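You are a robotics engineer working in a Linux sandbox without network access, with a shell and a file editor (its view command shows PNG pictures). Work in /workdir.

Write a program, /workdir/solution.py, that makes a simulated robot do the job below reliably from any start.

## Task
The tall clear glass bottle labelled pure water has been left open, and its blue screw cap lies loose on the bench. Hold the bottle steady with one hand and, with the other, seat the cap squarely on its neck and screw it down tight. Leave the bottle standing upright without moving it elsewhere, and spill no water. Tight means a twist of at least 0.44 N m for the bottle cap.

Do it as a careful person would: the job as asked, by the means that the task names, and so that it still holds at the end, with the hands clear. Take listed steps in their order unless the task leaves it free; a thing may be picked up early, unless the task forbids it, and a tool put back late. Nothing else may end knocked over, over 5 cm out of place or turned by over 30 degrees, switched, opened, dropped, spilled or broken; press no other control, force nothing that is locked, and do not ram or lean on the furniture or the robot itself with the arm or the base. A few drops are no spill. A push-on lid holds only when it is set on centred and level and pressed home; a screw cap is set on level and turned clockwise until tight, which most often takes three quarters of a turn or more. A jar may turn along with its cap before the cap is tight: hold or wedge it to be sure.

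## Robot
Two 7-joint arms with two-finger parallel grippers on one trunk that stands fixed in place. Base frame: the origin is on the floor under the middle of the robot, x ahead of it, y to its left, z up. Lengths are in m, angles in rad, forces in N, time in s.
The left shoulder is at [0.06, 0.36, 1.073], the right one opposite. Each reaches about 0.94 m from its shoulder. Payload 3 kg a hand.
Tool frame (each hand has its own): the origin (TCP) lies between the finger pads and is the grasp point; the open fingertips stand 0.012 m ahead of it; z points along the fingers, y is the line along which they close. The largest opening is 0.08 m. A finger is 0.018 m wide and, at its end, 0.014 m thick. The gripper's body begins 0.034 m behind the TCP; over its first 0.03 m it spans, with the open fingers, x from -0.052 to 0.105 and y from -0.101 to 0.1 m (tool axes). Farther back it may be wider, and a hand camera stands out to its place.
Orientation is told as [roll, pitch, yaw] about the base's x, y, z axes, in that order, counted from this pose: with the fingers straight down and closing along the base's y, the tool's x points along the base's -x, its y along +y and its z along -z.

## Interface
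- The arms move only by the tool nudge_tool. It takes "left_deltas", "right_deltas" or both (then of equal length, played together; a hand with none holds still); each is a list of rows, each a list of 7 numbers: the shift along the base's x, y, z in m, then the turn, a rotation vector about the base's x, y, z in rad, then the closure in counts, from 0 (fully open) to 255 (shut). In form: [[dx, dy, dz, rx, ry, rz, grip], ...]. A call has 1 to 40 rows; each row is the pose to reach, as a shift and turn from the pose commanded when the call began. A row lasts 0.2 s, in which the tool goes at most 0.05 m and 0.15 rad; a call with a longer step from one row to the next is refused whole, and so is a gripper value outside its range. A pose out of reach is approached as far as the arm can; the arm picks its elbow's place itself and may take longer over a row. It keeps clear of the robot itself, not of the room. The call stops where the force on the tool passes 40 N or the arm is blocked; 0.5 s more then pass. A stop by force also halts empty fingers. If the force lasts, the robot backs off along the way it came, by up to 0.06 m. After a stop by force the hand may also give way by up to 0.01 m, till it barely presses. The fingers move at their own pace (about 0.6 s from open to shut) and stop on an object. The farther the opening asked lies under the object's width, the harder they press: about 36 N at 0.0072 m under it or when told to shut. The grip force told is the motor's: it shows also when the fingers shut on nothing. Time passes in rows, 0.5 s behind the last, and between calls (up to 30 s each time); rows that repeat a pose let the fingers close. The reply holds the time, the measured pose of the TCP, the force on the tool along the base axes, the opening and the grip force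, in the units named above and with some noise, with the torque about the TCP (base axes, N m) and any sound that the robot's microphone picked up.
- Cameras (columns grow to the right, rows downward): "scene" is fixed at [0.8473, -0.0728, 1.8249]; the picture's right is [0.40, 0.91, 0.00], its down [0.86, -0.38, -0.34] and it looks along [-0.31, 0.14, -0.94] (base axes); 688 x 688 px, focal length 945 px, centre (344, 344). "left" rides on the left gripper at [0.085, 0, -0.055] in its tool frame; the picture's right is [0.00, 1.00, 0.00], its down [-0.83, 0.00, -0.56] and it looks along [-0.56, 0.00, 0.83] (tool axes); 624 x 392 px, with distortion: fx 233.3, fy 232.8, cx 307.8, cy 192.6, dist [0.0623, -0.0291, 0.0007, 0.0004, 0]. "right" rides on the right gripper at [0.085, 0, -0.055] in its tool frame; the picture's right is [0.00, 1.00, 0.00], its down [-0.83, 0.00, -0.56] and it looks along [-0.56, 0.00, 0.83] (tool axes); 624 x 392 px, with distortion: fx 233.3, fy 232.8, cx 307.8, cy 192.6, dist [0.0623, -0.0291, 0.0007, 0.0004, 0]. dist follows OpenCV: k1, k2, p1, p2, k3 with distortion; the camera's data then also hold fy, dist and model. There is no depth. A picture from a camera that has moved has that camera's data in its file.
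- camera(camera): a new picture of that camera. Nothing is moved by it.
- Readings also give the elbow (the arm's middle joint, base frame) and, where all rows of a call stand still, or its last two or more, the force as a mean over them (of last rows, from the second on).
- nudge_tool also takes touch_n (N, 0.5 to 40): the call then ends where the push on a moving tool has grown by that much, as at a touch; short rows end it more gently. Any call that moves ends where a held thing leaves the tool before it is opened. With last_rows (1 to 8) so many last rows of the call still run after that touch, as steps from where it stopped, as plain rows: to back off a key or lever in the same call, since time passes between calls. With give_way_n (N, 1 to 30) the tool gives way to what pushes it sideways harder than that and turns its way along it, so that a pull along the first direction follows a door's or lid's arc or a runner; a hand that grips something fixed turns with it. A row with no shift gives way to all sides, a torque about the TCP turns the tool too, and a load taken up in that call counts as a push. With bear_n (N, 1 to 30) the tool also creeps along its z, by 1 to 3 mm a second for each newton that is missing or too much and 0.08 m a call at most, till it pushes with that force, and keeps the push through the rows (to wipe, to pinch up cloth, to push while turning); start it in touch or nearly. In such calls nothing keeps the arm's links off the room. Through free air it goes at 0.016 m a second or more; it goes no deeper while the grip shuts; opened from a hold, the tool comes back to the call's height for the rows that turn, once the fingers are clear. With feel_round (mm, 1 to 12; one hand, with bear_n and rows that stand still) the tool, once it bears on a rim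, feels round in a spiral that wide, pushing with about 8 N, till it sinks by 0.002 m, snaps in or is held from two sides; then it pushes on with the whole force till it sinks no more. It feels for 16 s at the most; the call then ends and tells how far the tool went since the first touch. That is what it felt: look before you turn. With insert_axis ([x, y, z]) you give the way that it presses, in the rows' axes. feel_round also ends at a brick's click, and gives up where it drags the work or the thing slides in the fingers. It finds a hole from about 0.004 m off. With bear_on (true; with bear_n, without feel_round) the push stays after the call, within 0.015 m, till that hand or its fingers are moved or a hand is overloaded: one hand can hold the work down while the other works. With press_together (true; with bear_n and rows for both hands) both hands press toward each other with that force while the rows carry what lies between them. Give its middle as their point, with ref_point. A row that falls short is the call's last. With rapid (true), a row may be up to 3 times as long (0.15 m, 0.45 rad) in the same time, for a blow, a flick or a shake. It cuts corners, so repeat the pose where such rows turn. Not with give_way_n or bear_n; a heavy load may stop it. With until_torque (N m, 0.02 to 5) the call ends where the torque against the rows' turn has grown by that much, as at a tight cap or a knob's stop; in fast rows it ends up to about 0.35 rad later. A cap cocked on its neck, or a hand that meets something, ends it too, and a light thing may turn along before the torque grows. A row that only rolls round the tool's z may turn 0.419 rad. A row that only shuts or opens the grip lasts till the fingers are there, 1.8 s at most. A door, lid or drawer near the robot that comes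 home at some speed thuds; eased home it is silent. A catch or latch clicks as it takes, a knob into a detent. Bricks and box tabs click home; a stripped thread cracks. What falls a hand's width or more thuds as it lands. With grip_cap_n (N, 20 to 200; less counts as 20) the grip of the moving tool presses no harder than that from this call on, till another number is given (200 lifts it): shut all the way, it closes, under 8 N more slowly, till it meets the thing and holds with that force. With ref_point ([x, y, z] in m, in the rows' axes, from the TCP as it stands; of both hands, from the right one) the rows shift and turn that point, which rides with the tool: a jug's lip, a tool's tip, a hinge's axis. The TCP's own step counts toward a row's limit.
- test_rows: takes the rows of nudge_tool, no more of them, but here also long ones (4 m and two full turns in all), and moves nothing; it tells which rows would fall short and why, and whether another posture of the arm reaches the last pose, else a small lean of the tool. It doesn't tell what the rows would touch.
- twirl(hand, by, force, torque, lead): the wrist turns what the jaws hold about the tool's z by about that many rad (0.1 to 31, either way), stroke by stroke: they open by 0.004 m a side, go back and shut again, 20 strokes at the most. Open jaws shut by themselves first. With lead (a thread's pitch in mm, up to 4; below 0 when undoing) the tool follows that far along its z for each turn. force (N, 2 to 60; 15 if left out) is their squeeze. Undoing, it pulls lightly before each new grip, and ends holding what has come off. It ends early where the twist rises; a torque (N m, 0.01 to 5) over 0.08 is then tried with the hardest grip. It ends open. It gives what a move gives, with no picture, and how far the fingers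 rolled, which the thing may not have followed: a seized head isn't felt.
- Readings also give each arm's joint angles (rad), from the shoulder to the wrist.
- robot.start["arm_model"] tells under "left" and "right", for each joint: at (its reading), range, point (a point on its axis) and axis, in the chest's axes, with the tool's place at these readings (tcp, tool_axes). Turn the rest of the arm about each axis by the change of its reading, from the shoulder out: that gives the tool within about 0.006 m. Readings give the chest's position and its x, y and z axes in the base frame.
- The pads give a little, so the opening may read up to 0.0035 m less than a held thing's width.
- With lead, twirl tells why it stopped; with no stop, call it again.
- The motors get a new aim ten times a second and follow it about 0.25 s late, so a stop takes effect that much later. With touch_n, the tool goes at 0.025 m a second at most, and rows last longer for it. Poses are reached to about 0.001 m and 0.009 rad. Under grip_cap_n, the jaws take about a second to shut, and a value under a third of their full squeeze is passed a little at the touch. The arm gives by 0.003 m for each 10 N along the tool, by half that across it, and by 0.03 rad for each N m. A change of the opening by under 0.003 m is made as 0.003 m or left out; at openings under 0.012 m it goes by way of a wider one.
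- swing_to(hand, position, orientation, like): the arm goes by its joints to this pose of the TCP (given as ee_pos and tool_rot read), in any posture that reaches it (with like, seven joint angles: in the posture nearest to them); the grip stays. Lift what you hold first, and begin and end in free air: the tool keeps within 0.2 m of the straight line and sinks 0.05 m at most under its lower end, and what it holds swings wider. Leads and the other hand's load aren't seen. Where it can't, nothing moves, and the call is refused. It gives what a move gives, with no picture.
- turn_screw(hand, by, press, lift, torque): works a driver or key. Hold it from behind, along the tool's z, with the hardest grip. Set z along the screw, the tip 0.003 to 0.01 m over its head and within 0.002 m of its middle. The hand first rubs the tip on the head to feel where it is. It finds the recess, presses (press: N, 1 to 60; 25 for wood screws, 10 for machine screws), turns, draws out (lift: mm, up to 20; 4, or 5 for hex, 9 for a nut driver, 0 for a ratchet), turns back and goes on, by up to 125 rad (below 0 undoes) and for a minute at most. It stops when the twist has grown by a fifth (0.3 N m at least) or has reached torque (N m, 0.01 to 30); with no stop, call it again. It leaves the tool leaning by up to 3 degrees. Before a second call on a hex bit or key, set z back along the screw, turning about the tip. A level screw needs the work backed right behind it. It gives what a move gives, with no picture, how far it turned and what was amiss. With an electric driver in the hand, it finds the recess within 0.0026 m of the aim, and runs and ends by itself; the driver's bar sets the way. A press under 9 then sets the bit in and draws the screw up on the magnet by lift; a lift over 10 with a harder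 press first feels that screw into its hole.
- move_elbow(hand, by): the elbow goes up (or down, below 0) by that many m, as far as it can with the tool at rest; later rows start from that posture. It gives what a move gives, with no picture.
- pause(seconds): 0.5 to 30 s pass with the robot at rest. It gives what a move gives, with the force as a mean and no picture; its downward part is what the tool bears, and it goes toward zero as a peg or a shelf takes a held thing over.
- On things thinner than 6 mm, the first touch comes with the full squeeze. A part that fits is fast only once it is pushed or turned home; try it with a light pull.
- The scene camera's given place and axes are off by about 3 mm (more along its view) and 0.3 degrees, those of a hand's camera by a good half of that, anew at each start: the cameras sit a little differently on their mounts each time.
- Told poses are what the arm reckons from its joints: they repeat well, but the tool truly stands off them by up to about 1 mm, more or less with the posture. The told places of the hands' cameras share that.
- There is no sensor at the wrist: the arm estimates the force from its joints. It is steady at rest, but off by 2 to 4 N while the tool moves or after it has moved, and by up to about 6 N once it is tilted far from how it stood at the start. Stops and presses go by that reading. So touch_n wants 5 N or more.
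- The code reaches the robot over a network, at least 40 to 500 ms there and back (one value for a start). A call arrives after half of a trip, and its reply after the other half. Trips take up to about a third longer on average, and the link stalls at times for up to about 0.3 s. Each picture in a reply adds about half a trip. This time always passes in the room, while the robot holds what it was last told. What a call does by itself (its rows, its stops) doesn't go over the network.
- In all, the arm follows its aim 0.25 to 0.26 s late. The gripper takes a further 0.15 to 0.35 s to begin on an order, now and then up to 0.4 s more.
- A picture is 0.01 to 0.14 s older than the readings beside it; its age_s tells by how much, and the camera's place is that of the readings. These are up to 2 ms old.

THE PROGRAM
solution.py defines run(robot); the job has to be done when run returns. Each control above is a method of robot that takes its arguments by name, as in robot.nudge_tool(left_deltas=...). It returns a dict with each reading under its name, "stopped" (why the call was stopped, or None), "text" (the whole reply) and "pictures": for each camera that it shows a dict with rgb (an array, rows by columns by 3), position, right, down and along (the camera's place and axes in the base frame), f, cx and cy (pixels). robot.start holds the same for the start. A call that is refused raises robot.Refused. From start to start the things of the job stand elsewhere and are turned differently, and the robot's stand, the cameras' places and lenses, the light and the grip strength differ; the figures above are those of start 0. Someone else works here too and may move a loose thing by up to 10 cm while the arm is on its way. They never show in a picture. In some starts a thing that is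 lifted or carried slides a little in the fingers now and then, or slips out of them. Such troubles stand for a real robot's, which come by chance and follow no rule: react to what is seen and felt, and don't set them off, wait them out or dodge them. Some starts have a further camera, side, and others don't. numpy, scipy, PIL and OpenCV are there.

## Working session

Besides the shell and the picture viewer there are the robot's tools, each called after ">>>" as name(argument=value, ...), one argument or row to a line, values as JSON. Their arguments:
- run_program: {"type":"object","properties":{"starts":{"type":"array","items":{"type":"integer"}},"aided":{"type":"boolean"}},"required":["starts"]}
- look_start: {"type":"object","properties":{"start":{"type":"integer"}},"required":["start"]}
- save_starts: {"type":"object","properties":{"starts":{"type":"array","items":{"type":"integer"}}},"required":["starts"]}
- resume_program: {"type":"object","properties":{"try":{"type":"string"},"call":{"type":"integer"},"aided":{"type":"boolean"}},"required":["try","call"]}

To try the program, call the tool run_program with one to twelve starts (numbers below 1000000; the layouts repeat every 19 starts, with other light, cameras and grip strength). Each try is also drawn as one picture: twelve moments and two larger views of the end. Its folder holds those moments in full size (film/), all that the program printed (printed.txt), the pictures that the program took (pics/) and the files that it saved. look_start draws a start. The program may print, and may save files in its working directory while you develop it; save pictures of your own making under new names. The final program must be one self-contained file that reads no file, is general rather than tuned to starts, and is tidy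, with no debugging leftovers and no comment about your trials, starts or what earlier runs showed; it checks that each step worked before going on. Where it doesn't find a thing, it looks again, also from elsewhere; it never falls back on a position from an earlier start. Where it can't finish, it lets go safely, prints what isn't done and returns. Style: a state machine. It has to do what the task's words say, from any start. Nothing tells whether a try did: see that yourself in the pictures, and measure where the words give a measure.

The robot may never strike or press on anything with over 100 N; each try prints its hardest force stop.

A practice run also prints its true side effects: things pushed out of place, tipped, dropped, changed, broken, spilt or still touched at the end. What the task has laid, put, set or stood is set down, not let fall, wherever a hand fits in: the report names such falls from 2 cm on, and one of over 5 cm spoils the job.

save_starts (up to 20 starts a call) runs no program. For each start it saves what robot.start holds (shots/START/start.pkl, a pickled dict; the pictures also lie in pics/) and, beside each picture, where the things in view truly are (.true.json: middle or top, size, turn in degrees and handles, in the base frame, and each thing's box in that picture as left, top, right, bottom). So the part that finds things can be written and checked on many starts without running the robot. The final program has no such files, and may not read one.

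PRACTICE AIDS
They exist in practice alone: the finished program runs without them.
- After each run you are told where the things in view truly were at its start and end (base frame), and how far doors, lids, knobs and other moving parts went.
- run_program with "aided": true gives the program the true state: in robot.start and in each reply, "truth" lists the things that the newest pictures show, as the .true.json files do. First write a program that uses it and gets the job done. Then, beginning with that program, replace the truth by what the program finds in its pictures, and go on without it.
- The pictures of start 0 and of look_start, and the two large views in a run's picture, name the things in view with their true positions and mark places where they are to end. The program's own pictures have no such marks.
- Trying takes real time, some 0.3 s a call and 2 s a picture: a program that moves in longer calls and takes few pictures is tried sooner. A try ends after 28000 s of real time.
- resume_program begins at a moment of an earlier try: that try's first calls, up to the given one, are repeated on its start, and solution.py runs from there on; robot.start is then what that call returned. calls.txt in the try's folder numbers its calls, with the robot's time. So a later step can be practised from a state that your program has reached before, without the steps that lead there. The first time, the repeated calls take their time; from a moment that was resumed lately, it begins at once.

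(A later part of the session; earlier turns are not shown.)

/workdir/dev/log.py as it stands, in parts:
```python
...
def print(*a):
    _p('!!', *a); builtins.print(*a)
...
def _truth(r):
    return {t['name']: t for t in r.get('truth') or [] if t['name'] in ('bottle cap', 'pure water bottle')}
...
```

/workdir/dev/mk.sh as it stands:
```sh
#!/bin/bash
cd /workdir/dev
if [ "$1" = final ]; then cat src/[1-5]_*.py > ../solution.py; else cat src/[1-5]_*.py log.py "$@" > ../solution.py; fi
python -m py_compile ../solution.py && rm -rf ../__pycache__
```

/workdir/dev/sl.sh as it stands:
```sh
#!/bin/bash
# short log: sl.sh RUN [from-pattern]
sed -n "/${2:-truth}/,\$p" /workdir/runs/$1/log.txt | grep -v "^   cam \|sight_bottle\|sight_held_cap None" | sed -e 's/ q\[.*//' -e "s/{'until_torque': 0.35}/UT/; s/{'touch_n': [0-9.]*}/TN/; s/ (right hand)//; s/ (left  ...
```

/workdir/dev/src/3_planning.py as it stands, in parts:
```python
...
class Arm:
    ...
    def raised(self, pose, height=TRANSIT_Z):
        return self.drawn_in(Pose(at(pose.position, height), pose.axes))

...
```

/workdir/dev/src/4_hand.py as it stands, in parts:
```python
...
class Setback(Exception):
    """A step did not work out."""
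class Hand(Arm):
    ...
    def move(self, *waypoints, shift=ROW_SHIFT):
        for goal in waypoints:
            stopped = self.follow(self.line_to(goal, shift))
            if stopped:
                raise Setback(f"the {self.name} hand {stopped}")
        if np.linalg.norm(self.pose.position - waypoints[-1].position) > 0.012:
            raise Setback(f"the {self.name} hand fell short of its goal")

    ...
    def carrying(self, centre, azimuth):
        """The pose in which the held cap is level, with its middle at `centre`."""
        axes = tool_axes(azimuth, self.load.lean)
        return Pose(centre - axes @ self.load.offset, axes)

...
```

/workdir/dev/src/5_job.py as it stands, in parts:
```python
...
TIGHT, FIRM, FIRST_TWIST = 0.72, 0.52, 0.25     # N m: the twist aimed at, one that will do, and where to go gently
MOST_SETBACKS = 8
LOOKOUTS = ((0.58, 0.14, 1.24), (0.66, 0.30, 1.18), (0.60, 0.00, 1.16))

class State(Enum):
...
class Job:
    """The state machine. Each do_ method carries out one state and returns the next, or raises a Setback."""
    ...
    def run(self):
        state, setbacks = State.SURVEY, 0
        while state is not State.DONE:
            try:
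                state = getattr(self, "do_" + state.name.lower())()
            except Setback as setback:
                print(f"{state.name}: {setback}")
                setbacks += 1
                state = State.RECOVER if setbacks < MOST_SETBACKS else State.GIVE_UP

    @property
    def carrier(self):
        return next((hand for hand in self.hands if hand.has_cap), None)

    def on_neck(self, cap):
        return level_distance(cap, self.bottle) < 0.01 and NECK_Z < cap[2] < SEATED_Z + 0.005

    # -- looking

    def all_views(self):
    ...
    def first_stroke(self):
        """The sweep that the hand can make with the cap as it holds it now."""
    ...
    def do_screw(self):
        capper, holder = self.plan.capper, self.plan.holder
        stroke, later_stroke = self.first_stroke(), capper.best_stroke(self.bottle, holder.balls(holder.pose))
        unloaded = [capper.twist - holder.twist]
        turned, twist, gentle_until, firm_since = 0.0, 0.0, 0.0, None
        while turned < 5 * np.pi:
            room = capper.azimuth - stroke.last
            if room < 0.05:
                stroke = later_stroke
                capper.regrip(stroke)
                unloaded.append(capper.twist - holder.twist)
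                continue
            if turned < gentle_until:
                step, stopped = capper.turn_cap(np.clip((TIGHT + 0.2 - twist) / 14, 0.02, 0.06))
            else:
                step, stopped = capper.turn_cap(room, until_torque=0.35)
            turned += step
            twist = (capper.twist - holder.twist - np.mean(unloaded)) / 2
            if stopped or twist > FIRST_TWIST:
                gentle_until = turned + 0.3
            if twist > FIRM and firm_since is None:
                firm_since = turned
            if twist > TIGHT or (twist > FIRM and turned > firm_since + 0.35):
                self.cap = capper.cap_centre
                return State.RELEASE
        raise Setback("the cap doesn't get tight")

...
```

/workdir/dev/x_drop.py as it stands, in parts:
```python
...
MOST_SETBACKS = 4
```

>>> run_program(
  starts=[0,1,2,3,4,5,6,7],
  aided=true,
)

```text
start 0: the program ran to its end; ended at 163 s after 89 calls; force stops 0; side effects: none; picture: runs/021_start0/film.png
truly, at the start (base frame, m): pure water bottle middle [0.69, -0.054, 0.946], turned 168.0 degrees; bottle cap middle [0.79, 0.1, 0.872], turned -90.0 degrees
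truly, at the end (base frame, m): pure water bottle middle [0.691, -0.053, 0.946], turned 165.0 degrees; bottle cap middle [0.691, -0.053, 1.023], turned -37.0 degrees
truly, parts that move: stirrer dial turns from 0 (shut) to 180 (open) degrees: 0 at the start, 0 to 0 on the way, 0 at the end; mixer cup slides from 0 (shut) to 4 (open) mm: -0 at the start, -0 to -0 on the way, -0 at the end; spare computer power button slides from 0 (shut) to 2 (open) mm: -0 at the start, -0 to -0 on the way, -0 at the end; syringe plunger slides from 0 (shut) to 60 (open) mm: -0 at the start, -0 to -0 on the way, -0 at the end; top lab drawer unit drawer slides from 0 (shut) to 455 (open) mm: 0 at the start, 0 to 0 on the way, 0 at the end
SEAT: DROPPED 0.0
The cap is screwed down tight.

start 1: the program ran to its end; ended at 253 s after 139 calls; force stops 0; side effects: none; picture: runs/021_start1/film.png
truly, at the start (base frame, m): pure water bottle middle [0.738, -0.126, 0.946], turned -143.0 degrees; bottle cap middle [0.74, 0.05, 0.872], turned -90.0 degrees; vial cap middle [0.887, 0.166, 0.918], turned -100.0 degrees; vial cap middle [0.889, 0.124, 0.918], turned -92.0 degrees
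truly, at the end (base frame, m): pure water bottle middle [0.738, -0.126, 0.946], turned -143.0 degrees
truly, parts that move: spare computer power button slides from 0 (shut) to 2 (open) mm: -0 at the start, -0 to -0 on the way, -0 at the end; syringe plunger slides from 0 (shut) to 60 (open) mm: -0 at the start, -0 to -0 on the way, -0 at the end; stirrer dial turns from 0 (shut) to 180 (open) degrees: 0 at the start, 0 to 0 on the way, 0 at the end; top lab drawer unit drawer slides from 0 (shut) to 455 (open) mm: 0 at the start, 0 to 0 on the way, 0 at the end; mixer cup slides from 0 (shut) to 4 (open) mm: -0 at the start, -0 to -0 on the way, -0 at the end; spare eject button slides from 0 (shut) to 2 (open) mm: -0 at the start, -0 to -0 on the way, -0 at the end; cell lid turns from 0 (shut) to 120 (open) degrees: -0 at the start, -0 to -0 on the way, -0 at the end
SEAT: DROPPED 0.005
SURVEY: the cap is not to be seen
SURVEY: the cap is not to be seen
SURVEY: the cap is not to be seen
Not done: the cap is not screwed down tight on the bottle.

start 2: the program ran to its end; ended at 376 s after 198 calls; force stops 0; side effects: none; picture: runs/021_start2/film.png
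truly, at the start (base frame, m): pure water bottle middle [0.707, -0.257, 0.946], turned 131.0 degrees; bottle cap middle [0.74, 0.05, 0.872], turned -90.0 degrees
truly, at the end (base frame, m): pure water bottle middle [0.706, -0.257, 0.946], turned 130.0 degrees; bottle cap middle [0.706, -0.257, 1.023], turned 101.0 degrees
truly, parts that move: spare computer power button slides from 0 (shut) to 2 (open) mm: -0 at the start, -0 to -0 on the way, -0 at the end; syringe plunger slides from 0 (shut) to 60 (open) mm: -0 at the start, -0 to -0 on the way, -0 at the end; stirrer dial turns from 0 (shut) to 180 (open) degrees: 0 at the start, 0 to 0 on the way, 0 at the end; top lab drawer unit drawer slides from 0 (shut) to 455 (open) mm: 0 at the start, 0 to 0 on the way, 0 at the end; mixer cup slides from 0 (shut) to 4 (open) mm: -0 at the start, -0 to -0 on the way, -0 at the end; spare disc tray slides from 0 (shut) to 140 (open) mm: 0 at the start, 0 to 0 on the way, 0 at the end
SEAT: DROPPED 0.009
SEAT: the cap doesn't go onto the neck
The cap is screwed down tight.

start 3: the program ran to its end; ended at 197 s after 139 calls; force stops 0; side effects: stock water/cap on the floor; stock water/cap was dropped, not set down; picture: runs/021_start3/film.png
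truly, at the start (base frame, m): pure water bottle middle [0.683, -0.195, 0.946], turned 31.0 degrees; bottle cap middle [0.74, 0.1, 0.872], turned -90.0 degrees; vial cap middle [0.889, 0.174, 0.918], turned -92.0 degrees; vial cap middle [0.891, 0.132, 0.918], turned -84.0 degrees; vial cap middle [0.887, 0.216, 0.918], turned -100.0 degrees; sample vial middle [0.889, 0.174, 0.892], turned -92.0 degrees; sample vial middle [0.891, 0.132, 0.892], turned -84.0 degrees; sample vial middle [0.887, 0.216, 0.892], turned -100.0 degrees; vial cap middle [0.931, 0.176, 0.918], turned -76.0 degrees; vial rack middle [0.91, 0.175, 0.873], turned -87.0 degrees; sample vial middle [0.931, 0.176, 0.892], turned -76.0 degrees; spare computer power button middle [1.034, 0.182, 1.028], slid to -0.0 (shut 0.0, open 0.002); syringe plunger middle [0.881, 0.296, 0.865], slid to -0.0 (shut 0.0, open 0.06); stir bar middle [0.888, -0.011, 0.864], turned -70.0 degrees; glass syringe middle [0.887, 0.374, 0.865], turned 86.0 degrees; measuring cylinder middle [0.89, -0.44, 0.985], turned -90.0 degrees
truly, at the end (base frame, m): pure water bottle middle [0.683, -0.195, 0.946], turned 31.0 degrees
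truly, parts that move: spare computer power button slides from 0 (shut) to 2 (open) mm: -0 at the start, -0 to -0 on the way, -0 at the end; syringe plunger slides from 0 (shut) to 60 (open) mm: -0 at the start, -0 to -0 on the way, -0 at the end; stirrer dial turns from 0 (shut) to 180 (open) degrees: 0 at the start, 0 to 0 on the way, 0 at the end; top lab drawer unit drawer slides from 0 (shut) to 455 (open) mm: 0 at the start, 0 to 0 on the way, 0 at the end; mixer cup slides from 0 (shut) to 4 (open) mm: -0 at the start, -0 to -0 on the way, -0 at the end
SEAT: DROPPED 0.014
SURVEY: the cap is not to be seen
SURVEY: the cap is not to be seen
SURVEY: the cap is not to be seen
Not done: the cap is not screwed down tight on the bottle.

start 4: the program ran to its end; ended at 442 s after 230 calls; force stops 0; side effects: none; picture: runs/021_start4/film.png
truly, at the start (base frame, m): pure water bottle middle [0.8, -0.008, 0.946], turned 46.0 degrees; measuring cylinder middle [0.99, -0.39, 0.985], turned -90.0 degrees
truly, at the end (base frame, m): pure water bottle middle [0.799, -0.009, 0.946], turned 45.0 degrees
truly, parts that move: stirrer dial turns from 0 (shut) to 180 (open) degrees: 0 at the start, 0 to 0 on the way, 0 at the end; mixer cup slides from 0 (shut) to 4 (open) mm: -0 at the start, -0 to -0 on the way, -0 at the end; syringe plunger slides from 0 (shut) to 60 (open) mm: -0 at the start, -0 to -0 on the way, -0 at the end; spare computer power button slides from 0 (shut) to 2 (open) mm: -0 at the start, -0 to -0 on the way, -0 at the end; spare eject button slides from 0 (shut) to 2 (open) mm: -0 at the start, -0 to -0 on the way, -0 at the end
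PICK: the left hand stopped in row 4 (left hand): the held thing left the tool; the commanded pose is now the measured one
SEAT: DROPPED 0.022
SEAT: the cap doesn't go onto the neck
The cap is screwed down tight.

start 5: the program ran to its end; ended at 303 s after 188 calls; force stops 0; side effects: none; picture: runs/021_start5/film.png
truly, at the start (base frame, m): pure water bottle middle [0.656, -0.19, 0.946], turned -1.0 degrees; bottle cap middle [0.74, 0.05, 0.872], turned -90.0 degrees; sponge middle [0.875, -0.3, 0.873]; medium beaker middle [0.885, -0.16, 0.907], turned -70.0 degrees; measuring cylinder middle [0.89, -0.49, 0.985], turned -90.0 degrees
truly, at the end (base frame, m): pure water bottle middle [0.655, -0.19, 0.946], turned -2.0 degrees; bottle cap middle [0.655, -0.19, 1.023], turned 165.0 degrees
truly, parts that move: stirrer dial turns from 0 (shut) to 180 (open) degrees: 0 at the start, 0 to 0 on the way, 0 at the end; mixer cup slides from 0 (shut) to 4 (open) mm: -0 at the start, -0 to -0 on the way, -0 at the end; syringe plunger slides from 0 (shut) to 60 (open) mm: -0 at the start, -0 to -0 on the way, -0 at the end; top lab drawer unit drawer slides from 0 (shut) to 455 (open) mm: 0 at the start, 0 to 0 on the way, 0 at the end; spare computer power button slides from 0 (shut) to 2 (open) mm: -0 at the start, -0 to -0 on the way, -0 at the end
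SEAT: DROPPED 0.032
SEAT: the cap doesn't go onto the neck
The cap is screwed down tight.

start 6: the program ran to its end; ended at 249 s after 139 calls; force stops 0; side effects: stock water/cap on the floor; stock water/cap was dropped, not set down; picture: runs/021_start6/film.png
truly, at the start (base frame, m): pure water bottle middle [0.775, -0.153, 0.946], turned 34.0 degrees; bottle cap middle [0.79, 0.1, 0.872], turned -90.0 degrees; measuring cylinder middle [0.94, -0.44, 0.985], turned -90.0 degrees
truly, at the end (base frame, m): pure water bottle middle [0.775, -0.153, 0.946], turned 34.0 degrees
truly, parts that move: syringe plunger slides from 0 (shut) to 60 (open) mm: -0 at the start, -0 to -0 on the way, -0 at the end; spare computer power button slides from 0 (shut) to 2 (open) mm: -0 at the start, -0 to -0 on the way, -0 at the end; stirrer dial turns from 0 (shut) to 180 (open) degrees: 0 at the start, 0 to 0 on the way, 0 at the end; top lab drawer unit drawer slides from 0 (shut) to 455 (open) mm: 0 at the start, 0 to 0 on the way, 0 at the end; mixer cup slides from 0 (shut) to 4 (open) mm: -0 at the start, -0 to -0 on the way, -0 at the end
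SEAT: DROPPED 0.045
SURVEY: the cap is not to be seen
SURVEY: the cap is not to be seen
SURVEY: the cap is not to be seen
Not done: the cap is not screwed down tight on the bottle.

start 7: the program ran to its end; ended at 176 s after 107 calls; force stops 0; side effects: none; picture: runs/021_start7/film.png
truly, at the start (base frame, m): pure water bottle middle [0.725, -0.259, 0.946], turned 40.0 degrees; measuring cylinder middle [0.89, -0.49, 0.985], turned -90.0 degrees; bottle cap middle [0.74, 0.05, 0.872], turned -90.0 degrees
truly, at the end (base frame, m): pure water bottle middle [0.724, -0.259, 0.946], turned 40.0 degrees; bottle cap middle [0.724, -0.259, 1.023], turned -5.0 degrees
truly, parts that move: spare computer power button slides from 0 (shut) to 2 (open) mm: -0 at the start, -0 to -0 on the way, -0 at the end; syringe plunger slides from 0 (shut) to 60 (open) mm: -0 at the start, -0 to -0 on the way, -0 at the end; stirrer dial turns from 0 (shut) to 180 (open) degrees: 0 at the start, 0 to 0 on the way, 0 at the end; top lab drawer unit drawer slides from 0 (shut) to 455 (open) mm: 0 at the start, 0 to 0 on the way, 0 at the end; mixer cup slides from 0 (shut) to 4 (open) mm: -0 at the start, -0 to -0 on the way, -0 at the end
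PICK: the right hand stopped in row 5 (right hand): the held thing left the tool; the commanded pose is now the measured one
SEAT: DROPPED 0.003
The cap is screwed down tight.
```

View /workdir/runs/021_start1/film.png

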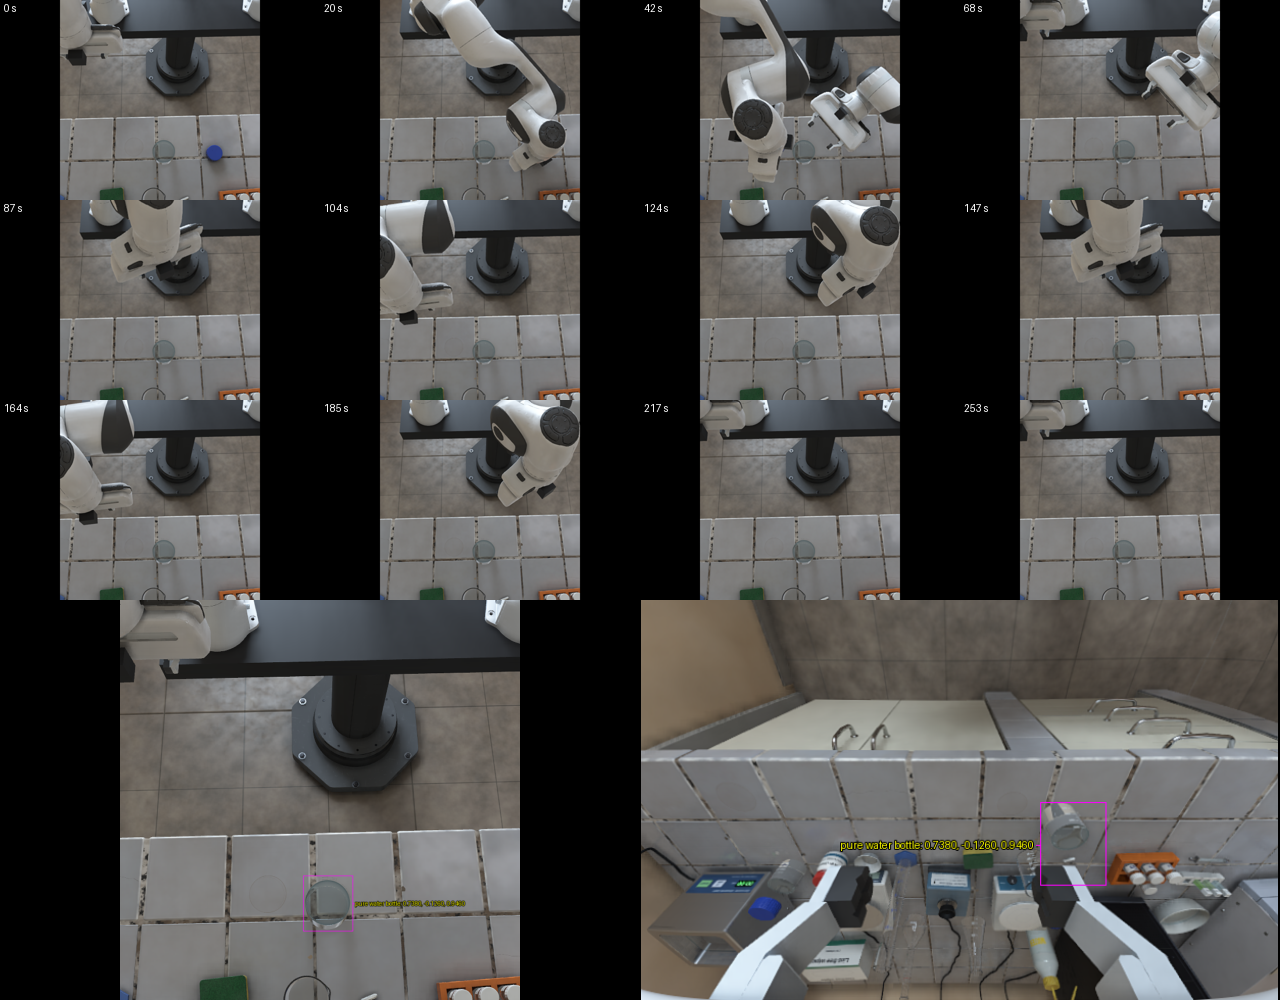

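```bash
cd /workdir/dev; for s in 1 2 3 4 5 6 7; do echo S$s; grep -A3 -B1 "^!! .*\(DROPPED\|left the tool\)" ../runs/021_start$s/log.txt | grep -o "^ *[0-9.]* \|cap\[.*t[0-9]*\|!!.*" | cut -c1-80 | tr '\n' ' '; echo; done; python summ.py '021*' | cut -c1-260
```

```text
S1
     54.5  cap[0.746,-0.122,1.083]y-39t3 !! SEAT: DROPPED 0.005      55.7  cap[0.746,-0.122,1.083]y-39t3      57.3  cap[0.746,-0.122,1.083]y-39t3 
S2
     57.2  cap[0.694,-0.066,0.896]y25t124 !! SEAT: DROPPED 0.009      58.2  cap[0.727,-0.121,0.872]y25t180      59.4  cap[0.727,-0.121,0.872]y25t180 
S3
     45.9  cap[0.698,-0.081,0.96]y18t167 !! SEAT: DROPPED 0.014      46.6  cap[0.699,-0.083,0.957]y19t174      47.9  cap[0.699,-0.083,0.957]y19t174 
S4
     43.6  cap[0.803,0.117,0.872]y-88t0 ['stopped in row 4 (left hand): the held thing left !! PICK: the left hand stopped in row 4 (left hand): the held thing left the too      45.3  cap[0.803,0.117,0.872]y-88t0      46.7  cap[0.803,0.117,0.872]y-88t0     111.4  cap[0.775,0.145,0.873]y50t179 !! SEAT: DROPPED 0.022     112.4  cap[0.775,0.145,0.872]y50t180     113.9  cap[0.775,0.145,0.872]y50t180 
S5
     40.2  cap[0.649,-0.061,0.874]y66t177 ['heard: t !! SEAT: DROPPED 0.032      40.9  cap[0.649,-0.061,0.872]y66t180      41.9  cap[0.649,-0.061,0.872]y66t180 
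S6
     54.9  cap[0.783,-0.054,0.957]y19t180 !! SEAT: DROPPED 0.045      56.0  cap[0.783,-0.054,0.957]y19t180      57.6  cap[0.783,-0.054,0.957]y19t180 
S7
     24.6  cap[0.626,-0.088,0.872]y-75t0 ['heard: thud','stopped in row 5 (right hand): the !! PICK: the right hand stopped in row 5 (right hand): the held thing left the t      25.9  cap[0.626,-0.088,0.872]y-75t0      29.9       69.9  cap[0.725,-0.259,1.027]y-11t0 !! SEAT: DROPPED 0.003      70.7  cap[0.725,-0.259,1.027]y-11t0      71.8  cap[0.725,-0.259,1.027]y-11t0 Traceback (most recent call last):
  File "/workdir/dev/summ.py", line 26, in <module>
    if rel: d=np.diff([first]+rel); turn=-((d+270)%360-270).sum()
                       ^^^^^
NameError: name 'first' is not defined. Did you mean: 'list'?
```

```bash
cd /workdir/dev; sed -i "s/turn=0$/turn=0;first=0/" summ.py; for s in 7 4; do ./sl.sh 021_start$s | grep -B6 -A1 "^!! PICK" | cut -c1-200; echo; done; for r in 012_start15 013_start15; do ./sl.sh $r | grep -B4 -A1 "^!! .*left the tool" | cut -c1-200; echo; done;  python summ.py '021*' | cut -c1-200
```

```text
 capfit (([0.7397,0.0501,0.8724]),([-0.7,-0.9]),1.0)
 17.9 r n16 TN p[0.7402,0.0497,0.8764] r[-0.002,-0.042,0.44] F[-1.4,0.5,2.4] Mz 0.1/0.03 w0.071 tle[0.725,-0.259,0.946]y40t0 cap[0.74,0.05,0.872]y-90t0 
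 19.6 r n1 p[0.7397,0.0498,0.8766] r[-0.003,-0.042,0.447] F[0.4,0.1,4.3] Mz 0.08/0.02 w0.0525 tle[0.725,-0.259,0.946]y40t0 cap[0.739,0.05,0.873]y-90t0 
 20.8 r n3 p[0.7377,0.0488,0.9205] r[-0.002,-0.042,0.445] F[0.5,-1.3,-0.2] Mz -0.14/-0.03 w0.0525 tle[0.725,-0.259,0.946]y40t0 cap[0.738,0.049,0.916]y-90t0 
 22.8 r n7 p[0.7169,0.0367,1.0861] r[-0.002,-0.042,0.445] F[-0.4,-0.5,-0.1] Mz -0.01/0.06 w0.0525 tle[0.725,-0.259,0.946]y40t0 cap[0.717,0.037,1.082]y-90t0 
 24.6 r n15 p[0.7194,-0.055,1.087] r[0.0,-0.044,0.646] F[0.7,-0.4,1.1] Mz -0.05/0.06 w0.0 tle[0.725,-0.259,0.946]y40t0 cap[0.626,-0.088,0.872]y-75t0 ['heard: thud','st 5: the held thing left the tool'
!! PICK: the right hand st 5: the held thing left the tool; the commanded pose is now the measured one
== do_recover

 33.5 l n7 p[0.8278,0.154,0.9207] r[0.0,-0.311,-0.361] F[1.9,-0.5,0.0] Mz 0.28/-0.21 w0.0709 tle[0.8,-0.008,0.946]y46t0 cap[0.84,0.15,0.872]y-90t0 
 capfit (([0.8401,0.1498,0.873 ]),([-0.2,-0.3]),1.0)
 38.6 l n15 TN p[0.84,0.1501,0.8779] r[0.0,-0.311,-0.361] F[0.3,-0.8,-0.1] Mz 0.23/-0.21 w0.0709 tle[0.8,-0.008,0.946]y46t0 cap[0.84,0.15,0.872]y-90t0 
 40.5 l n1 p[0.8401,0.1502,0.8781] r[0.0,-0.311,-0.36] F[0.4,-0.9,0.0] Mz 0.22/-0.09 w0.0524 tle[0.8,-0.008,0.946]y46t0 cap[0.84,0.15,0.873]y-90t0 
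 42.0 l n3 p[0.827,0.1547,0.9204] r[0.0,-0.311,-0.361] F[0.6,0.1,-1.6] Mz 0.07/-0.13 w0.0524 tle[0.8,-0.008,0.946]y46t0 cap[0.827,0.155,0.915]y-90t0 
 43.6 l n7 p[0.8267,0.1546,0.9985] r[0.002,-0.316,-0.361] F[0.6,0.0,-1.8] Mz 0.13/-0.14 w0.0067 tle[0.8,-0.008,0.946]y46t0 cap[0.803,0.117,0.872]y-88t0 ['st 4: the held thing left the tool']
!! PICK: the left hand st 4: the held thing left the tool; the commanded pose is now the measured one
== do_recover

 18.6 r n1 p[0.7891,0.1006,0.8784] r[-0.002,-0.359,0.464] F[-2.0,0.4,-0.9] Mz -0.02/-0.06 w0.0524 tle[0.818,-0.186,0.946]y-50t0 cap[0.79,0.101,0.873]y-90t0 
 20.4 r n3 p[0.7885,0.1005,0.9238] r[-0.002,-0.359,0.462] F[-0.7,-0.2,-2.2] Mz -0.14/-0.04 w0.0524 tle[0.818,-0.186,0.946]y-50t0 cap[0.79,0.101,0.918]y-90t0 
 22.6 r n8 p[0.7193,0.0654,1.0869] r[-0.002,-0.359,0.464] F[-2.0,0.2,-0.7] Mz -0.18/-0.03 w0.0524 tle[0.818,-0.186,0.946]y-50t0 cap[0.72,0.065,1.081]y-90t0 
 24.5 r n14 p[0.7467,-0.026,1.087] r[-0.002,-0.359,0.707] F[0.1,1.2,0.5] Mz -0.04/-0.03 w0.0 tle[0.818,-0.186,0.946]y-50t0 cap[0.731,0.012,0.872]y-90t0 ['heard: thud','st 5: the held thing left the to
!! PICK: the right hand was stopped: st 5: the held thing left the tool; the commanded pose is now the measured one
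== do_recover

 18.4 r n16 TN p[0.789,0.0995,0.8786] r[0.0,-0.407,0.466] F[-2.2,0.4,0.1] Mz 0.02/0.04 w0.0711 tle[0.818,-0.186,0.946]y-50t0 cap[0.79,0.1,0.872]y-90t0 
 20.2 r n1 p[0.7889,0.0999,0.8783] r[0.002,-0.407,0.466] F[-1.1,-0.3,0.8] Mz 0.02/0.04 w0.0524 tle[0.818,-0.186,0.946]y-50t0 cap[0.79,0.1,0.873]y-90t0 
 21.4 r n3 p[0.7891,0.0999,0.9232] r[0.002,-0.405,0.466] F[-2.2,0.7,-1.5] Mz -0.11/0.04 w0.0524 tle[0.818,-0.186,0.946]y-50t0 cap[0.79,0.1,0.918]y-90t0 
 23.9 r n8 p[0.772,0.0892,1.0863] r[0.002,-0.407,0.466] F[-0.3,0.7,-0.3] Mz -0.14/0.06 w0.0196 tle[0.818,-0.186,0.946]y-50t0 cap[0.662,0.207,0.874]y-171t176 ['heard: thud','st 8: the held thing left t
!! PICK: the right hand st 8: the held thing left the tool; the commanded pose is now the measured one
== do_recover

021:0     lT0 lT0  seats 0 turn 202 twist 0.65 slide   fit 1.00 ver 23.3/1 22.1/1 joint 2.4 water 0.93 0.97 1.00 0.99 moved b1 c0 SEAT: DROPPED 0.0
021:1     rF3  seats 0 turn 0 twist 0.00 slide   fit 1.00 ver joint 2.1 water 0.99 1.00 0.98 1.00 moved b0 c0 SEAT: DROPPED 0.005 SURVEY: the cap is not to be seen SURVEY: the cap is not to be seen SU
021:2     rF3 rF0 rF0 rF0 rF0  seats 7 turn 354 twist 0.72 slide [-0.9 -2.5] 0.0 fit 0.89 ver 22.9/1 23.2/0 joint 1.2 water 1.00 0.97 1.00 1.00 moved b1 c171 SEAT: DROPPED 0.009 SEAT: the cap doesn't 
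021:3     rF10  seats 0 turn 0 twist 0.00 slide   fit 1.00 ver joint 1.6 water 0.97 1.00 0.97 1.00 moved b0 c0 SEAT: DROPPED 0.014 SURVEY: the cap is not to be seen SURVEY: the cap is not to be seen S
021:4     lT18 lT18 lT18 lT18 lT18 rT15  seats 7 turn 353 twist 0.71 slide [1.5 0.3] 0.0 fit 0.86 ver 23.4/1 23.4/1 joint 2.4 water 0.99 1.00 1.00 1.00 moved b1 c294 PICK: the left hand stopped in row
021:5     lT13 lT13 lT13 lT13 rF0  seats 7 turn 350 twist 0.81 slide [ 1.  -1.4] 0.0 fit 0.82 ver 23.7/1 23.4/2 joint 1.8 water 1.00 0.99 1.00 1.00 moved b2 c144 SEAT: DROPPED 0.032 SEAT: the cap does
021:6     rF23  seats 0 turn 0 twist 0.00 slide   fit 1.00 ver joint 1.9 water 1.00 1.00 1.00 1.00 moved b1 c0 SEAT: DROPPED 0.045 SURVEY: the cap is not to be seen SURVEY: the cap is not to be seen S
021:7     rF3 rF0 rT0  seats 0 turn 405 twist 0.93 slide   fit 0.94 ver 22.4/1 23.2/1 joint 1.1 water 0.95 1.00 1.00 1.00 moved b3 c179 PICK: the right hand stopped in row 5 (right hand): the h SEAT: 
```

```bash
cd /workdir/dev; cat > x_relay.py <<'E'

_in = Job.__init__
def _init(self, robot):
    global MOST_SETBACKS
    _in(self, robot); self.y0 = _truth(robot.start)['pure water bottle']['centre'][1]
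    self.mode = 'giveup' if self.y0 < -0.17 else 'relay'
    if self.mode == 'giveup': MOST_SETBACKS = 1
Job.__init__ = _init
_plan = Job.do_plan
_once = [1]
_pf = places_for_cap
def _do_plan(self):
    global places_for_cap
    if _once and self.mode == 'relay':
        _once.pop()
        places_for_cap = lambda b, c: _pf(b, c)[1:]
        return State.RELAY
    return _plan(self)
Job.do_plan = _do_plan
_seat = Job.do_seat
def _do_seat(self):
    if self.mode == 'giveup':
        h = self.plan.capper
        h.move(h.raised(h.carrying(self.bottle, self.first_stroke().first)))
        raise Setback('FORCED')
    return _seat(self)
Job.do_seat = _do_seat
E
./mk.sh x_relay.py
```

```text
(no output)
```

>>> run_program(
  starts=[32,35,33,40],
  aided=true,
)

```text
start 32: the program ran to its end; ended at 188 s after 98 calls; force stops 0; side effects: none; picture: runs/022_start32/film.png
truly, at the start (base frame, m): pure water bottle middle [0.752, -0.158, 0.946], turned 35.0 degrees; bottle cap middle [0.79, 0.1, 0.872], turned -90.0 degrees
truly, at the end (base frame, m): pure water bottle middle [0.752, -0.159, 0.946], turned 34.0 degrees; bottle cap middle [0.752, -0.159, 1.023], turned -37.0 degrees
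truly, parts that move: spare computer power button slides from 0 (shut) to 2 (open) mm: -0 at the start, -0 to -0 on the way, -0 at the end; syringe plunger slides from 0 (shut) to 60 (open) mm: -0 at the start, -0 to -0 on the way, -0 at the end; top lab drawer unit drawer slides from 0 (shut) to 455 (open) mm: 0 at the start, 0 to 0 on the way, 0 at the end; stirrer dial turns from 0 (shut) to 180 (open) degrees: 0 at the start, 0 to 0 on the way, 0 at the end; mixer cup slides from 0 (shut) to 4 (open) mm: -0 at the start, -0 to -0 on the way, -0 at the end
The cap is screwed down tight.

start 35: the program ran to its end; ended at 170 s after 86 calls; force stops 0; side effects: none; picture: runs/022_start35/film.png
truly, at the start (base frame, m): pure water bottle middle [0.793, -0.167, 0.946], turned 78.0 degrees; bottle cap middle [0.79, 0.1, 0.872], turned -90.0 degrees; vial cap middle [0.937, 0.216, 0.918], turned -100.0 degrees; vial cap middle [0.939, 0.174, 0.918], turned -92.0 degrees; vial cap middle [0.941, 0.132, 0.918], turned -84.0 degrees; sample vial middle [0.937, 0.216, 0.892], turned -100.0 degrees; sample vial middle [0.939, 0.174, 0.892], turned -92.0 degrees; sample vial middle [0.941, 0.132, 0.892], turned -84.0 degrees; vial cap middle [0.981, 0.176, 0.918], turned -76.0 degrees; syringe plunger middle [0.931, 0.296, 0.865], slid to -0.0 (shut 0.0, open 0.06); vial rack middle [0.96, 0.175, 0.873], turned -87.0 degrees; sample vial middle [0.981, 0.176, 0.892], turned -76.0 degrees
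truly, at the end (base frame, m): pure water bottle middle [0.792, -0.168, 0.946], turned 78.0 degrees; bottle cap middle [0.792, -0.168, 1.023], turned -38.0 degrees
truly, parts that move: syringe plunger slides from 0 (shut) to 60 (open) mm: -0 at the start, -0 to -0 on the way, -0 at the end; spare computer power button slides from 0 (shut) to 2 (open) mm: -0 at the start, -0 to -0 on the way, -0 at the end; top lab drawer unit drawer slides from 0 (shut) to 455 (open) mm: 0 at the start, 0 to 0 on the way, 0 at the end; stirrer dial turns from 0 (shut) to 180 (open) degrees: 0 at the start, 0 to 0 on the way, 0 at the end; mixer cup slides from 0 (shut) to 4 (open) mm: -0 at the start, -0 to -0 on the way, -0 at the end
The cap is screwed down tight.

start 33: the program ran to its end; ended at 71 s after 40 calls; force stops 0; side effects: none; picture: runs/022_start33/film.png
truly, at the start (base frame, m): pure water bottle middle [0.699, -0.173, 0.946], turned 102.0 degrees; bottle cap middle [0.79, 0.1, 0.872], turned -90.0 degrees
truly, at the end (base frame, m): pure water bottle middle [0.699, -0.173, 0.946], turned 102.0 degrees
truly, parts that move: stirrer dial turns from 0 (shut) to 180 (open) degrees: 0 at the start, 0 to 0 on the way, 0 at the end; mixer cup slides from 0 (shut) to 4 (open) mm: -0 at the start, -0 to -0 on the way, -0 at the end; syringe plunger slides from 0 (shut) to 60 (open) mm: -0 at the start, -0 to -0 on the way, -0 at the end; top lab drawer unit drawer slides from 0 (shut) to 455 (open) mm: 0 at the start, 0 to 0 on the way, 0 at the end; spare computer power button slides from 0 (shut) to 2 (open) mm: -0 at the start, -0 to -0 on the way, -0 at the end
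SEAT: FORCED
Not done: the cap is not screwed down tight on the bottle.

start 40: the program ran to its end; ended at 91 s after 44 calls; force stops 0; side effects: none; picture: runs/022_start40/film.png
truly, at the start (base frame, m): pure water bottle middle [0.707, -0.257, 0.946], turned 131.0 degrees; bottle cap middle [0.74, 0.05, 0.872], turned -90.0 degrees; vial cap middle [0.887, 0.166, 0.918], turned -100.0 degrees; vial cap middle [0.889, 0.124, 0.918], turned -92.0 degrees; vial cap middle [0.891, 0.082, 0.918], turned -84.0 degrees; sample vial middle [0.887, 0.166, 0.892], turned -100.0 degrees; sample vial middle [0.889, 0.124, 0.892], turned -92.0 degrees; vial cap middle [0.931, 0.126, 0.918], turned -76.0 degrees; sample vial middle [0.891, 0.082, 0.892], turned -84.0 degrees; syringe plunger middle [0.881, 0.246, 0.865], slid to -0.0 (shut 0.0, open 0.06); spare computer power button middle [1.034, 0.132, 1.028], slid to -0.0 (shut 0.0, open 0.002); sample vial middle [0.931, 0.126, 0.892], turned -76.0 degrees; vial rack middle [0.91, 0.125, 0.873], turned -87.0 degrees; glass syringe middle [0.887, 0.324, 0.865], turned 86.0 degrees
truly, at the end (base frame, m): pure water bottle middle [0.707, -0.257, 0.946], turned 130.0 degrees
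truly, parts that move: syringe plunger slides from 0 (shut) to 60 (open) mm: -0 at the start, -0 to -0 on the way, -0 at the end; spare computer power button slides from 0 (shut) to 2 (open) mm: -0 at the start, -0 to -0 on the way, -0 at the end; stirrer dial turns from 0 (shut) to 180 (open) degrees: 0 at the start, 0 to 0 on the way, 0 at the end; top lab drawer unit drawer slides from 0 (shut) to 455 (open) mm: 0 at the start, 0 to 0 on the way, 0 at the end; mixer cup slides from 0 (shut) to 4 (open) mm: -0 at the start, -0 to -0 on the way, -0 at the end
SEAT: FORCED
Not done: the cap is not screwed down tight on the bottle.
```

```bash
cd /workdir/dev; ./sl.sh 022_start40 do_give_up | cut -c1-170; ./sl.sh 022_start35 do_relay | head -32| cut -c1-170
```

```text
== do_give_up
!! Not done: the cap is not screwed down tight on the bottle.
 53.8 l n1 p[0.7027,-0.2486,0.9247] r[-1.683,1.569,0.395] F[-1.1,4.2,-0.3] Mz 0.38/-0.07 w0.0799 tle[0.707,-0.257,0.946]y130t0 cap[0.707,-0.257,1.083]y-43t0 
 55.9 l n5 p[0.6827,-0.2136,0.9242] r[-1.405,1.569,0.672] F[0.2,2.1,-1.4] Mz 0.3/0.05 w0.0799 tle[0.707,-0.257,0.946]y130t0 cap[0.707,-0.257,1.083]y-43t0 
 57.4 l n3 p[0.6537,-0.1618,0.9747] r[-0.975,1.571,1.103] F[1.4,2.4,-2.1] Mz 0.21/-0.09 w0.0799 tle[0.707,-0.257,0.946]y130t0 cap[0.707,-0.257,1.083]y-43t0 
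 60.9 r n13 p[0.7071,-0.3367,1.087] r[-0.002,-0.044,0.16] F[0.5,1.3,0.3] Mz -0.14/0.38 w0.0524 tle[0.707,-0.257,0.946]y130t0 cap[0.708,-0.337,1.084]y-106t0 
 63.5 l n9 p[0.6539,-0.1617,1.1923] r[-1.307,1.571,0.77] F[0.2,2.8,-2.6] Mz 0.19/-0.17 w0.0799 tle[0.707,-0.257,0.946]y130t0 cap[0.708,-0.337,1.083]y-106t0 
 67.9 l swing0 p[0.4802,0.3607,1.2428] r[0.0,0.002,0.004] F[1.0,0.7,1.9] Mz -0.06/-0.25 w0.0799 tle[0.707,-0.257,0.946]y130t0 cap[0.708,-0.337,1.083]y-106t0 
 71.8 r n15 p[0.7176,0.0366,1.0866] r[0.0,-0.043,0.44] F[-0.5,0.4,0.0] Mz -0.14/0.02 w0.0524 tle[0.707,-0.257,0.946]y130t0 cap[0.718,0.037,1.083]y-90t0 
 74.0 r n7 p[0.7398,0.05,0.9207] r[0.0,-0.043,0.44] F[0.5,1.0,1.0] Mz 0.09/0.03 w0.0524 tle[0.707,-0.257,0.946]y130t0 cap[0.741,0.05,0.917]y-90t0 
 capfit (([0.7402,0.0504,0.9179]),([ 0.1,-0.1]),1.0)
 load [-0.2 -0. 3.6] 2.6 -> [-0.4 0. 2.8] 2.6
 79.5 r n20 TN p[0.7397,0.0496,0.8759] r[0.0,-0.043,0.44] F[-0.8,0.0,2.4] Mz -0.05/0.02 w0.0524 tle[0.707,-0.257,0.946]y130t0 cap[0.74,0.05,0.873]y-90t0 ['st 18: touch']
 81.0 r n5 TN p[0.7396,0.0497,0.8759] r[0.001,-0.043,0.44] F[-0.8,-0.1,2.2] Mz -0.01/0.01 w0.0524 tle[0.707,-0.257,0.946]y130t0 cap[0.74,0.05,0.873]y-90t0 ['st 3: touch']
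 82.5 r n1 p[0.7396,0.0496,0.8759] r[0.001,-0.043,0.44] F[-1.1,-0.3,2.1] Mz -0.01/0.03 w0.0704 tle[0.707,-0.257,0.946]y130t0 cap[0.74,0.05,0.872]y-90t0 
 83.9 r n3 p[0.7391,0.0504,0.9112] r[0.001,-0.043,0.44] F[-0.1,-0.2,0.6] Mz -0.09/0.0 w0.0704 tle[0.707,-0.257,0.946]y130t0 cap[0.74,0.05,0.872]y-90t0 
 86.1 r n7 p[0.7166,0.0365,1.0879] r[0.001,-0.043,0.44] F[-0.7,0.6,-0.3] Mz -0.26/0.05 w0.0704 tle[0.707,-0.257,0.946]y130t0 cap[0.74,0.05,0.872]y-90t0 
 90.8 r n19 p[0.4795,-0.3602,1.2429] r[0.004,-0.005,0.003] F[0.8,2.1,0.6] Mz -0.1/0.12 w0.0704 tle[0.707,-0.257,0.946]y130t0 
== do_relay
 6.4 l n11 p[0.4796,0.3604,1.2427] r[0.0,-0.003,0.0] F[1.8,-0.5,-1.1] Mz -0.06/0.0 w0.0799 tle[0.793,-0.167,0.946]y78t0 
 8.1 r n5 p[0.4797,-0.3603,1.2427] r[0.002,0.0,0.0] F[-0.1,0.5,1.2] Mz -0.11/-0.03 w0.0799 tle[0.793,-0.167,0.946]y78t0 
 9.5 l n1 p[0.4799,0.3602,1.2426] r[0.0,-0.003,0.0] F[0.9,0.8,0.1] Mz -0.05/-0.11 w0.0709 tle[0.793,-0.167,0.946]y78t0 
 13.8 l n17 p[0.7651,0.1098,1.0871] r[0.0,-0.134,-0.342] F[0.1,0.4,-1.1] Mz -0.08/-0.1 w0.0709 tle[0.793,-0.167,0.946]y78t0 cap[0.79,0.1,0.872]y-90t0 
 search [ 0.794 -0.168] 2.5
 find_bottle [ 0.794 -0.168 0.937]
 find_cap Cap(centre=([0.791 ,0.0991,0.8725]),axis=([0.,0.,1.]),seen=np.float64(1.0))
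 find_cap Cap(centre=([0.791 ,0.0992,0.8725]),axis=([0.,0.,1.]),seen=np.float64(1.0))
 19.1 l n7 p[0.785,0.1009,0.9217] r[-0.002,-0.134,-0.342] F[1.7,-0.3,0.8] Mz 0.06/-0.05 w0.0709 tle[0.793,-0.167,0.946]y78t0 cap[0.79,0.1,0.872]y-90t0 
 capfit (([0.79 ,0.0991,0.8738]),([-0.3,-0.9]),1.0)
 23.9 l n15 TN p[0.79,0.1,0.8783] r[0.0,-0.134,-0.342] F[-0.4,2.5,0.0] Mz 0.19/-0.05 w0.0709 tle[0.793,-0.167,0.946]y78t0 cap[0.79,0.1,0.872]y-90t0 
 25.8 l n1 p[0.79,0.0992,0.8781] r[0.0,-0.134,-0.342] F[-0.5,3.1,1.3] Mz 0.01/-0.07 w0.0522 tle[0.793,-0.167,0.946]y78t0 cap[0.79,0.1,0.873]y-90t0 
 27.2 l n3 p[0.7843,0.1013,0.9226] r[-0.002,-0.134,-0.342] F[1.8,1.6,-0.2] Mz -0.09/-0.04 w0.0522 tle[0.793,-0.167,0.946]y78t0 cap[0.784,0.102,0.917]y-90t0 
 29.4 l n7 p[0.784,0.1009,1.0872] r[0.0,-0.134,-0.342] F[0.4,1.6,-1.1] Mz -0.22/-0.04 w0.0522 tle[0.793,-0.167,0.946]y78t0 cap[0.784,0.102,1.082]y-90t0 
 30.8 l n3 p[0.7729,0.0223,1.0863] r[0.0,-0.134,-0.44] F[1.1,-0.4,-0.8] Mz -0.05/-0.08 w0.0522 tle[0.793,-0.167,0.946]y78t0 cap[0.773,0.023,1.081]y-96t0 
 33.1 l n7 p[0.7931,0.0125,0.9218] r[0.0,-0.134,-0.44] F[0.8,1.2,-1.5] Mz -0.04/-0.1 w0.0522 tle[0.793,-0.167,0.946]y78t0 cap[0.793,0.013,0.916]y-96t0 
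 capfit (([0.7924,0.0123,0.9174]),([ 0.3,-0.2]),0.97)
 load [ 0.5 -0. 4.3] 7.7 -> [ 1.2 -0. 4.3] 7.7
 38.4 l n19 TN p[0.793,0.0122,0.8784] r[0.0,-0.134,-0.44] F[0.1,-0.8,1.7] Mz 0.01/-0.1 w0.0522 tle[0.793,-0.167,0.946]y78t0 cap[0.793,0.013,0.873]y-96t0 ['st 17: touch']
 39.8 l n5 TN p[0.7933,0.0119,0.8784] r[0.0,-0.134,-0.44] F[-0.7,0.0,1.2] Mz 0.07/-0.07 w0.0522 tle[0.793,-0.167,0.946]y78t0 cap[0.793,0.013,0.873]y-96t0 ['st 3: touch']
 41.1 l n1 p[0.7933,0.0119,0.8784] r[0.0,-0.134,-0.44] F[-0.5,0.0,0.8] Mz 0.08/-0.07 w0.0702 tle[0.793,-0.167,0.946]y78t0 cap[0.793,0.013,0.872]y-96t0 
 42.5 l n3 p[0.7932,0.0121,0.9134] r[0.0,-0.134,-0.44] F[0.4,-0.7,-0.5] Mz -0.24/-0.06 w0.0702 tle[0.793,-0.167,0.946]y78t0 cap[0.793,0.013,0.872]y-96t0 
 44.7 l n7 p[0.7728,0.0213,1.0867] r[0.0,-0.134,-0.44] F[-0.5,0.5,-0.6] Mz -0.16/-0.04 w0.0702 tle[0.793,-0.167,0.946]y78t0 cap[0.793,0.013,0.872]y-96t0 
 49.3 l n19 p[0.4803,0.3603,1.2425] r[0.0,0.002,-0.007] F[2.0,1.1,-1.0] Mz 0.05/-0.14 w0.0702 tle[0.793,-0.167,0.946]y78t0 
== do_survey
 search [ 0.794 -0.168] 2.2
 find_bottle [ 0.794 -0.168 0.937]
 find_cap Cap(centre=([0.7965,0.0132,0.8725]),axis=([0.,0.,1.]),seen=np.float64(1.0))
== do_plan
 plan [ 0.794 -0.168 0.937] [0.7965 0.0132 0.8725] capper right hold az -53 False pick 27 lean 10
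== do_pick
```

```bash
cd /workdir/dev; python - <<'E'
p='src/5_job.py'; s=open(p).read()
s=s.replace("MOST_SETBACKS = 8\n","MOST_DETOURS = 10\n")
old=s[s.index("        state, setbacks = State.SURVEY, 0"):s.index("    @property\n    def carrier")]
new='''        state, detours = State.SURVEY, 0
        while state is not State.DONE:
            try:
                state = getattr(self, "do_" + state.name.lower())()
            except Setback as setback:
                print(f"{state.name}: {setback}")
                state = State.RECOVER
            if state in (State.RECOVER, State.RELAY):
                detours += 1
                if detours > MOST_DETOURS:
                    state = State.GIVE_UP

'''
s=s.replace(old,new)
s=s.replace("turned, twist, gentle_until, firm_since = 0.0, 0.0, 0.0, None","turned, twist, gentle_until, firm_since = 0.0, 0.0, 0.08, None")
open(p,'w').write(s)
E
sed -i 's/MOST_SETBACKS/MOST_DETOURS/g' x_*.py; ./mk.sh; tail -2 ../runs/022_start32/calls.txt
```

```text
97 183.9 s nudge_tool
98 188.1 s swing_to
```

>>> resume_program(
  try="runs/022_start32",
  call=98,
  aided=true,
)

```text
start 32: the program ran to its end; ended at 254 s after 36 calls; force stops 0; side effects: none; picture: runs/023_start32/film.png
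truly, at the start (base frame, m): pure water bottle middle [0.752, -0.158, 0.946], turned 35.0 degrees; bottle cap middle [0.79, 0.1, 0.872], turned -90.0 degrees
truly, at the end (base frame, m): pure water bottle middle [0.752, -0.159, 0.946], turned 34.0 degrees; bottle cap middle [0.752, -0.159, 1.023], turned -37.0 degrees
truly, parts that move: spare computer power button slides from 0 (shut) to 2 (open) mm: -0 at the start, -0 to -0 on the way, -0 at the end; syringe plunger slides from 0 (shut) to 60 (open) mm: -0 at the start, -0 to -0 on the way, -0 at the end; top lab drawer unit drawer slides from 0 (shut) to 455 (open) mm: 0 at the start, 0 to 0 on the way, 0 at the end; stirrer dial turns from 0 (shut) to 180 (open) degrees: 0 at the start, 0 to 0 on the way, 0 at the end; mixer cup slides from 0 (shut) to 4 (open) mm: -0 at the start, -0 to -0 on the way, -0 at the end
The cap is screwed down tight.
```

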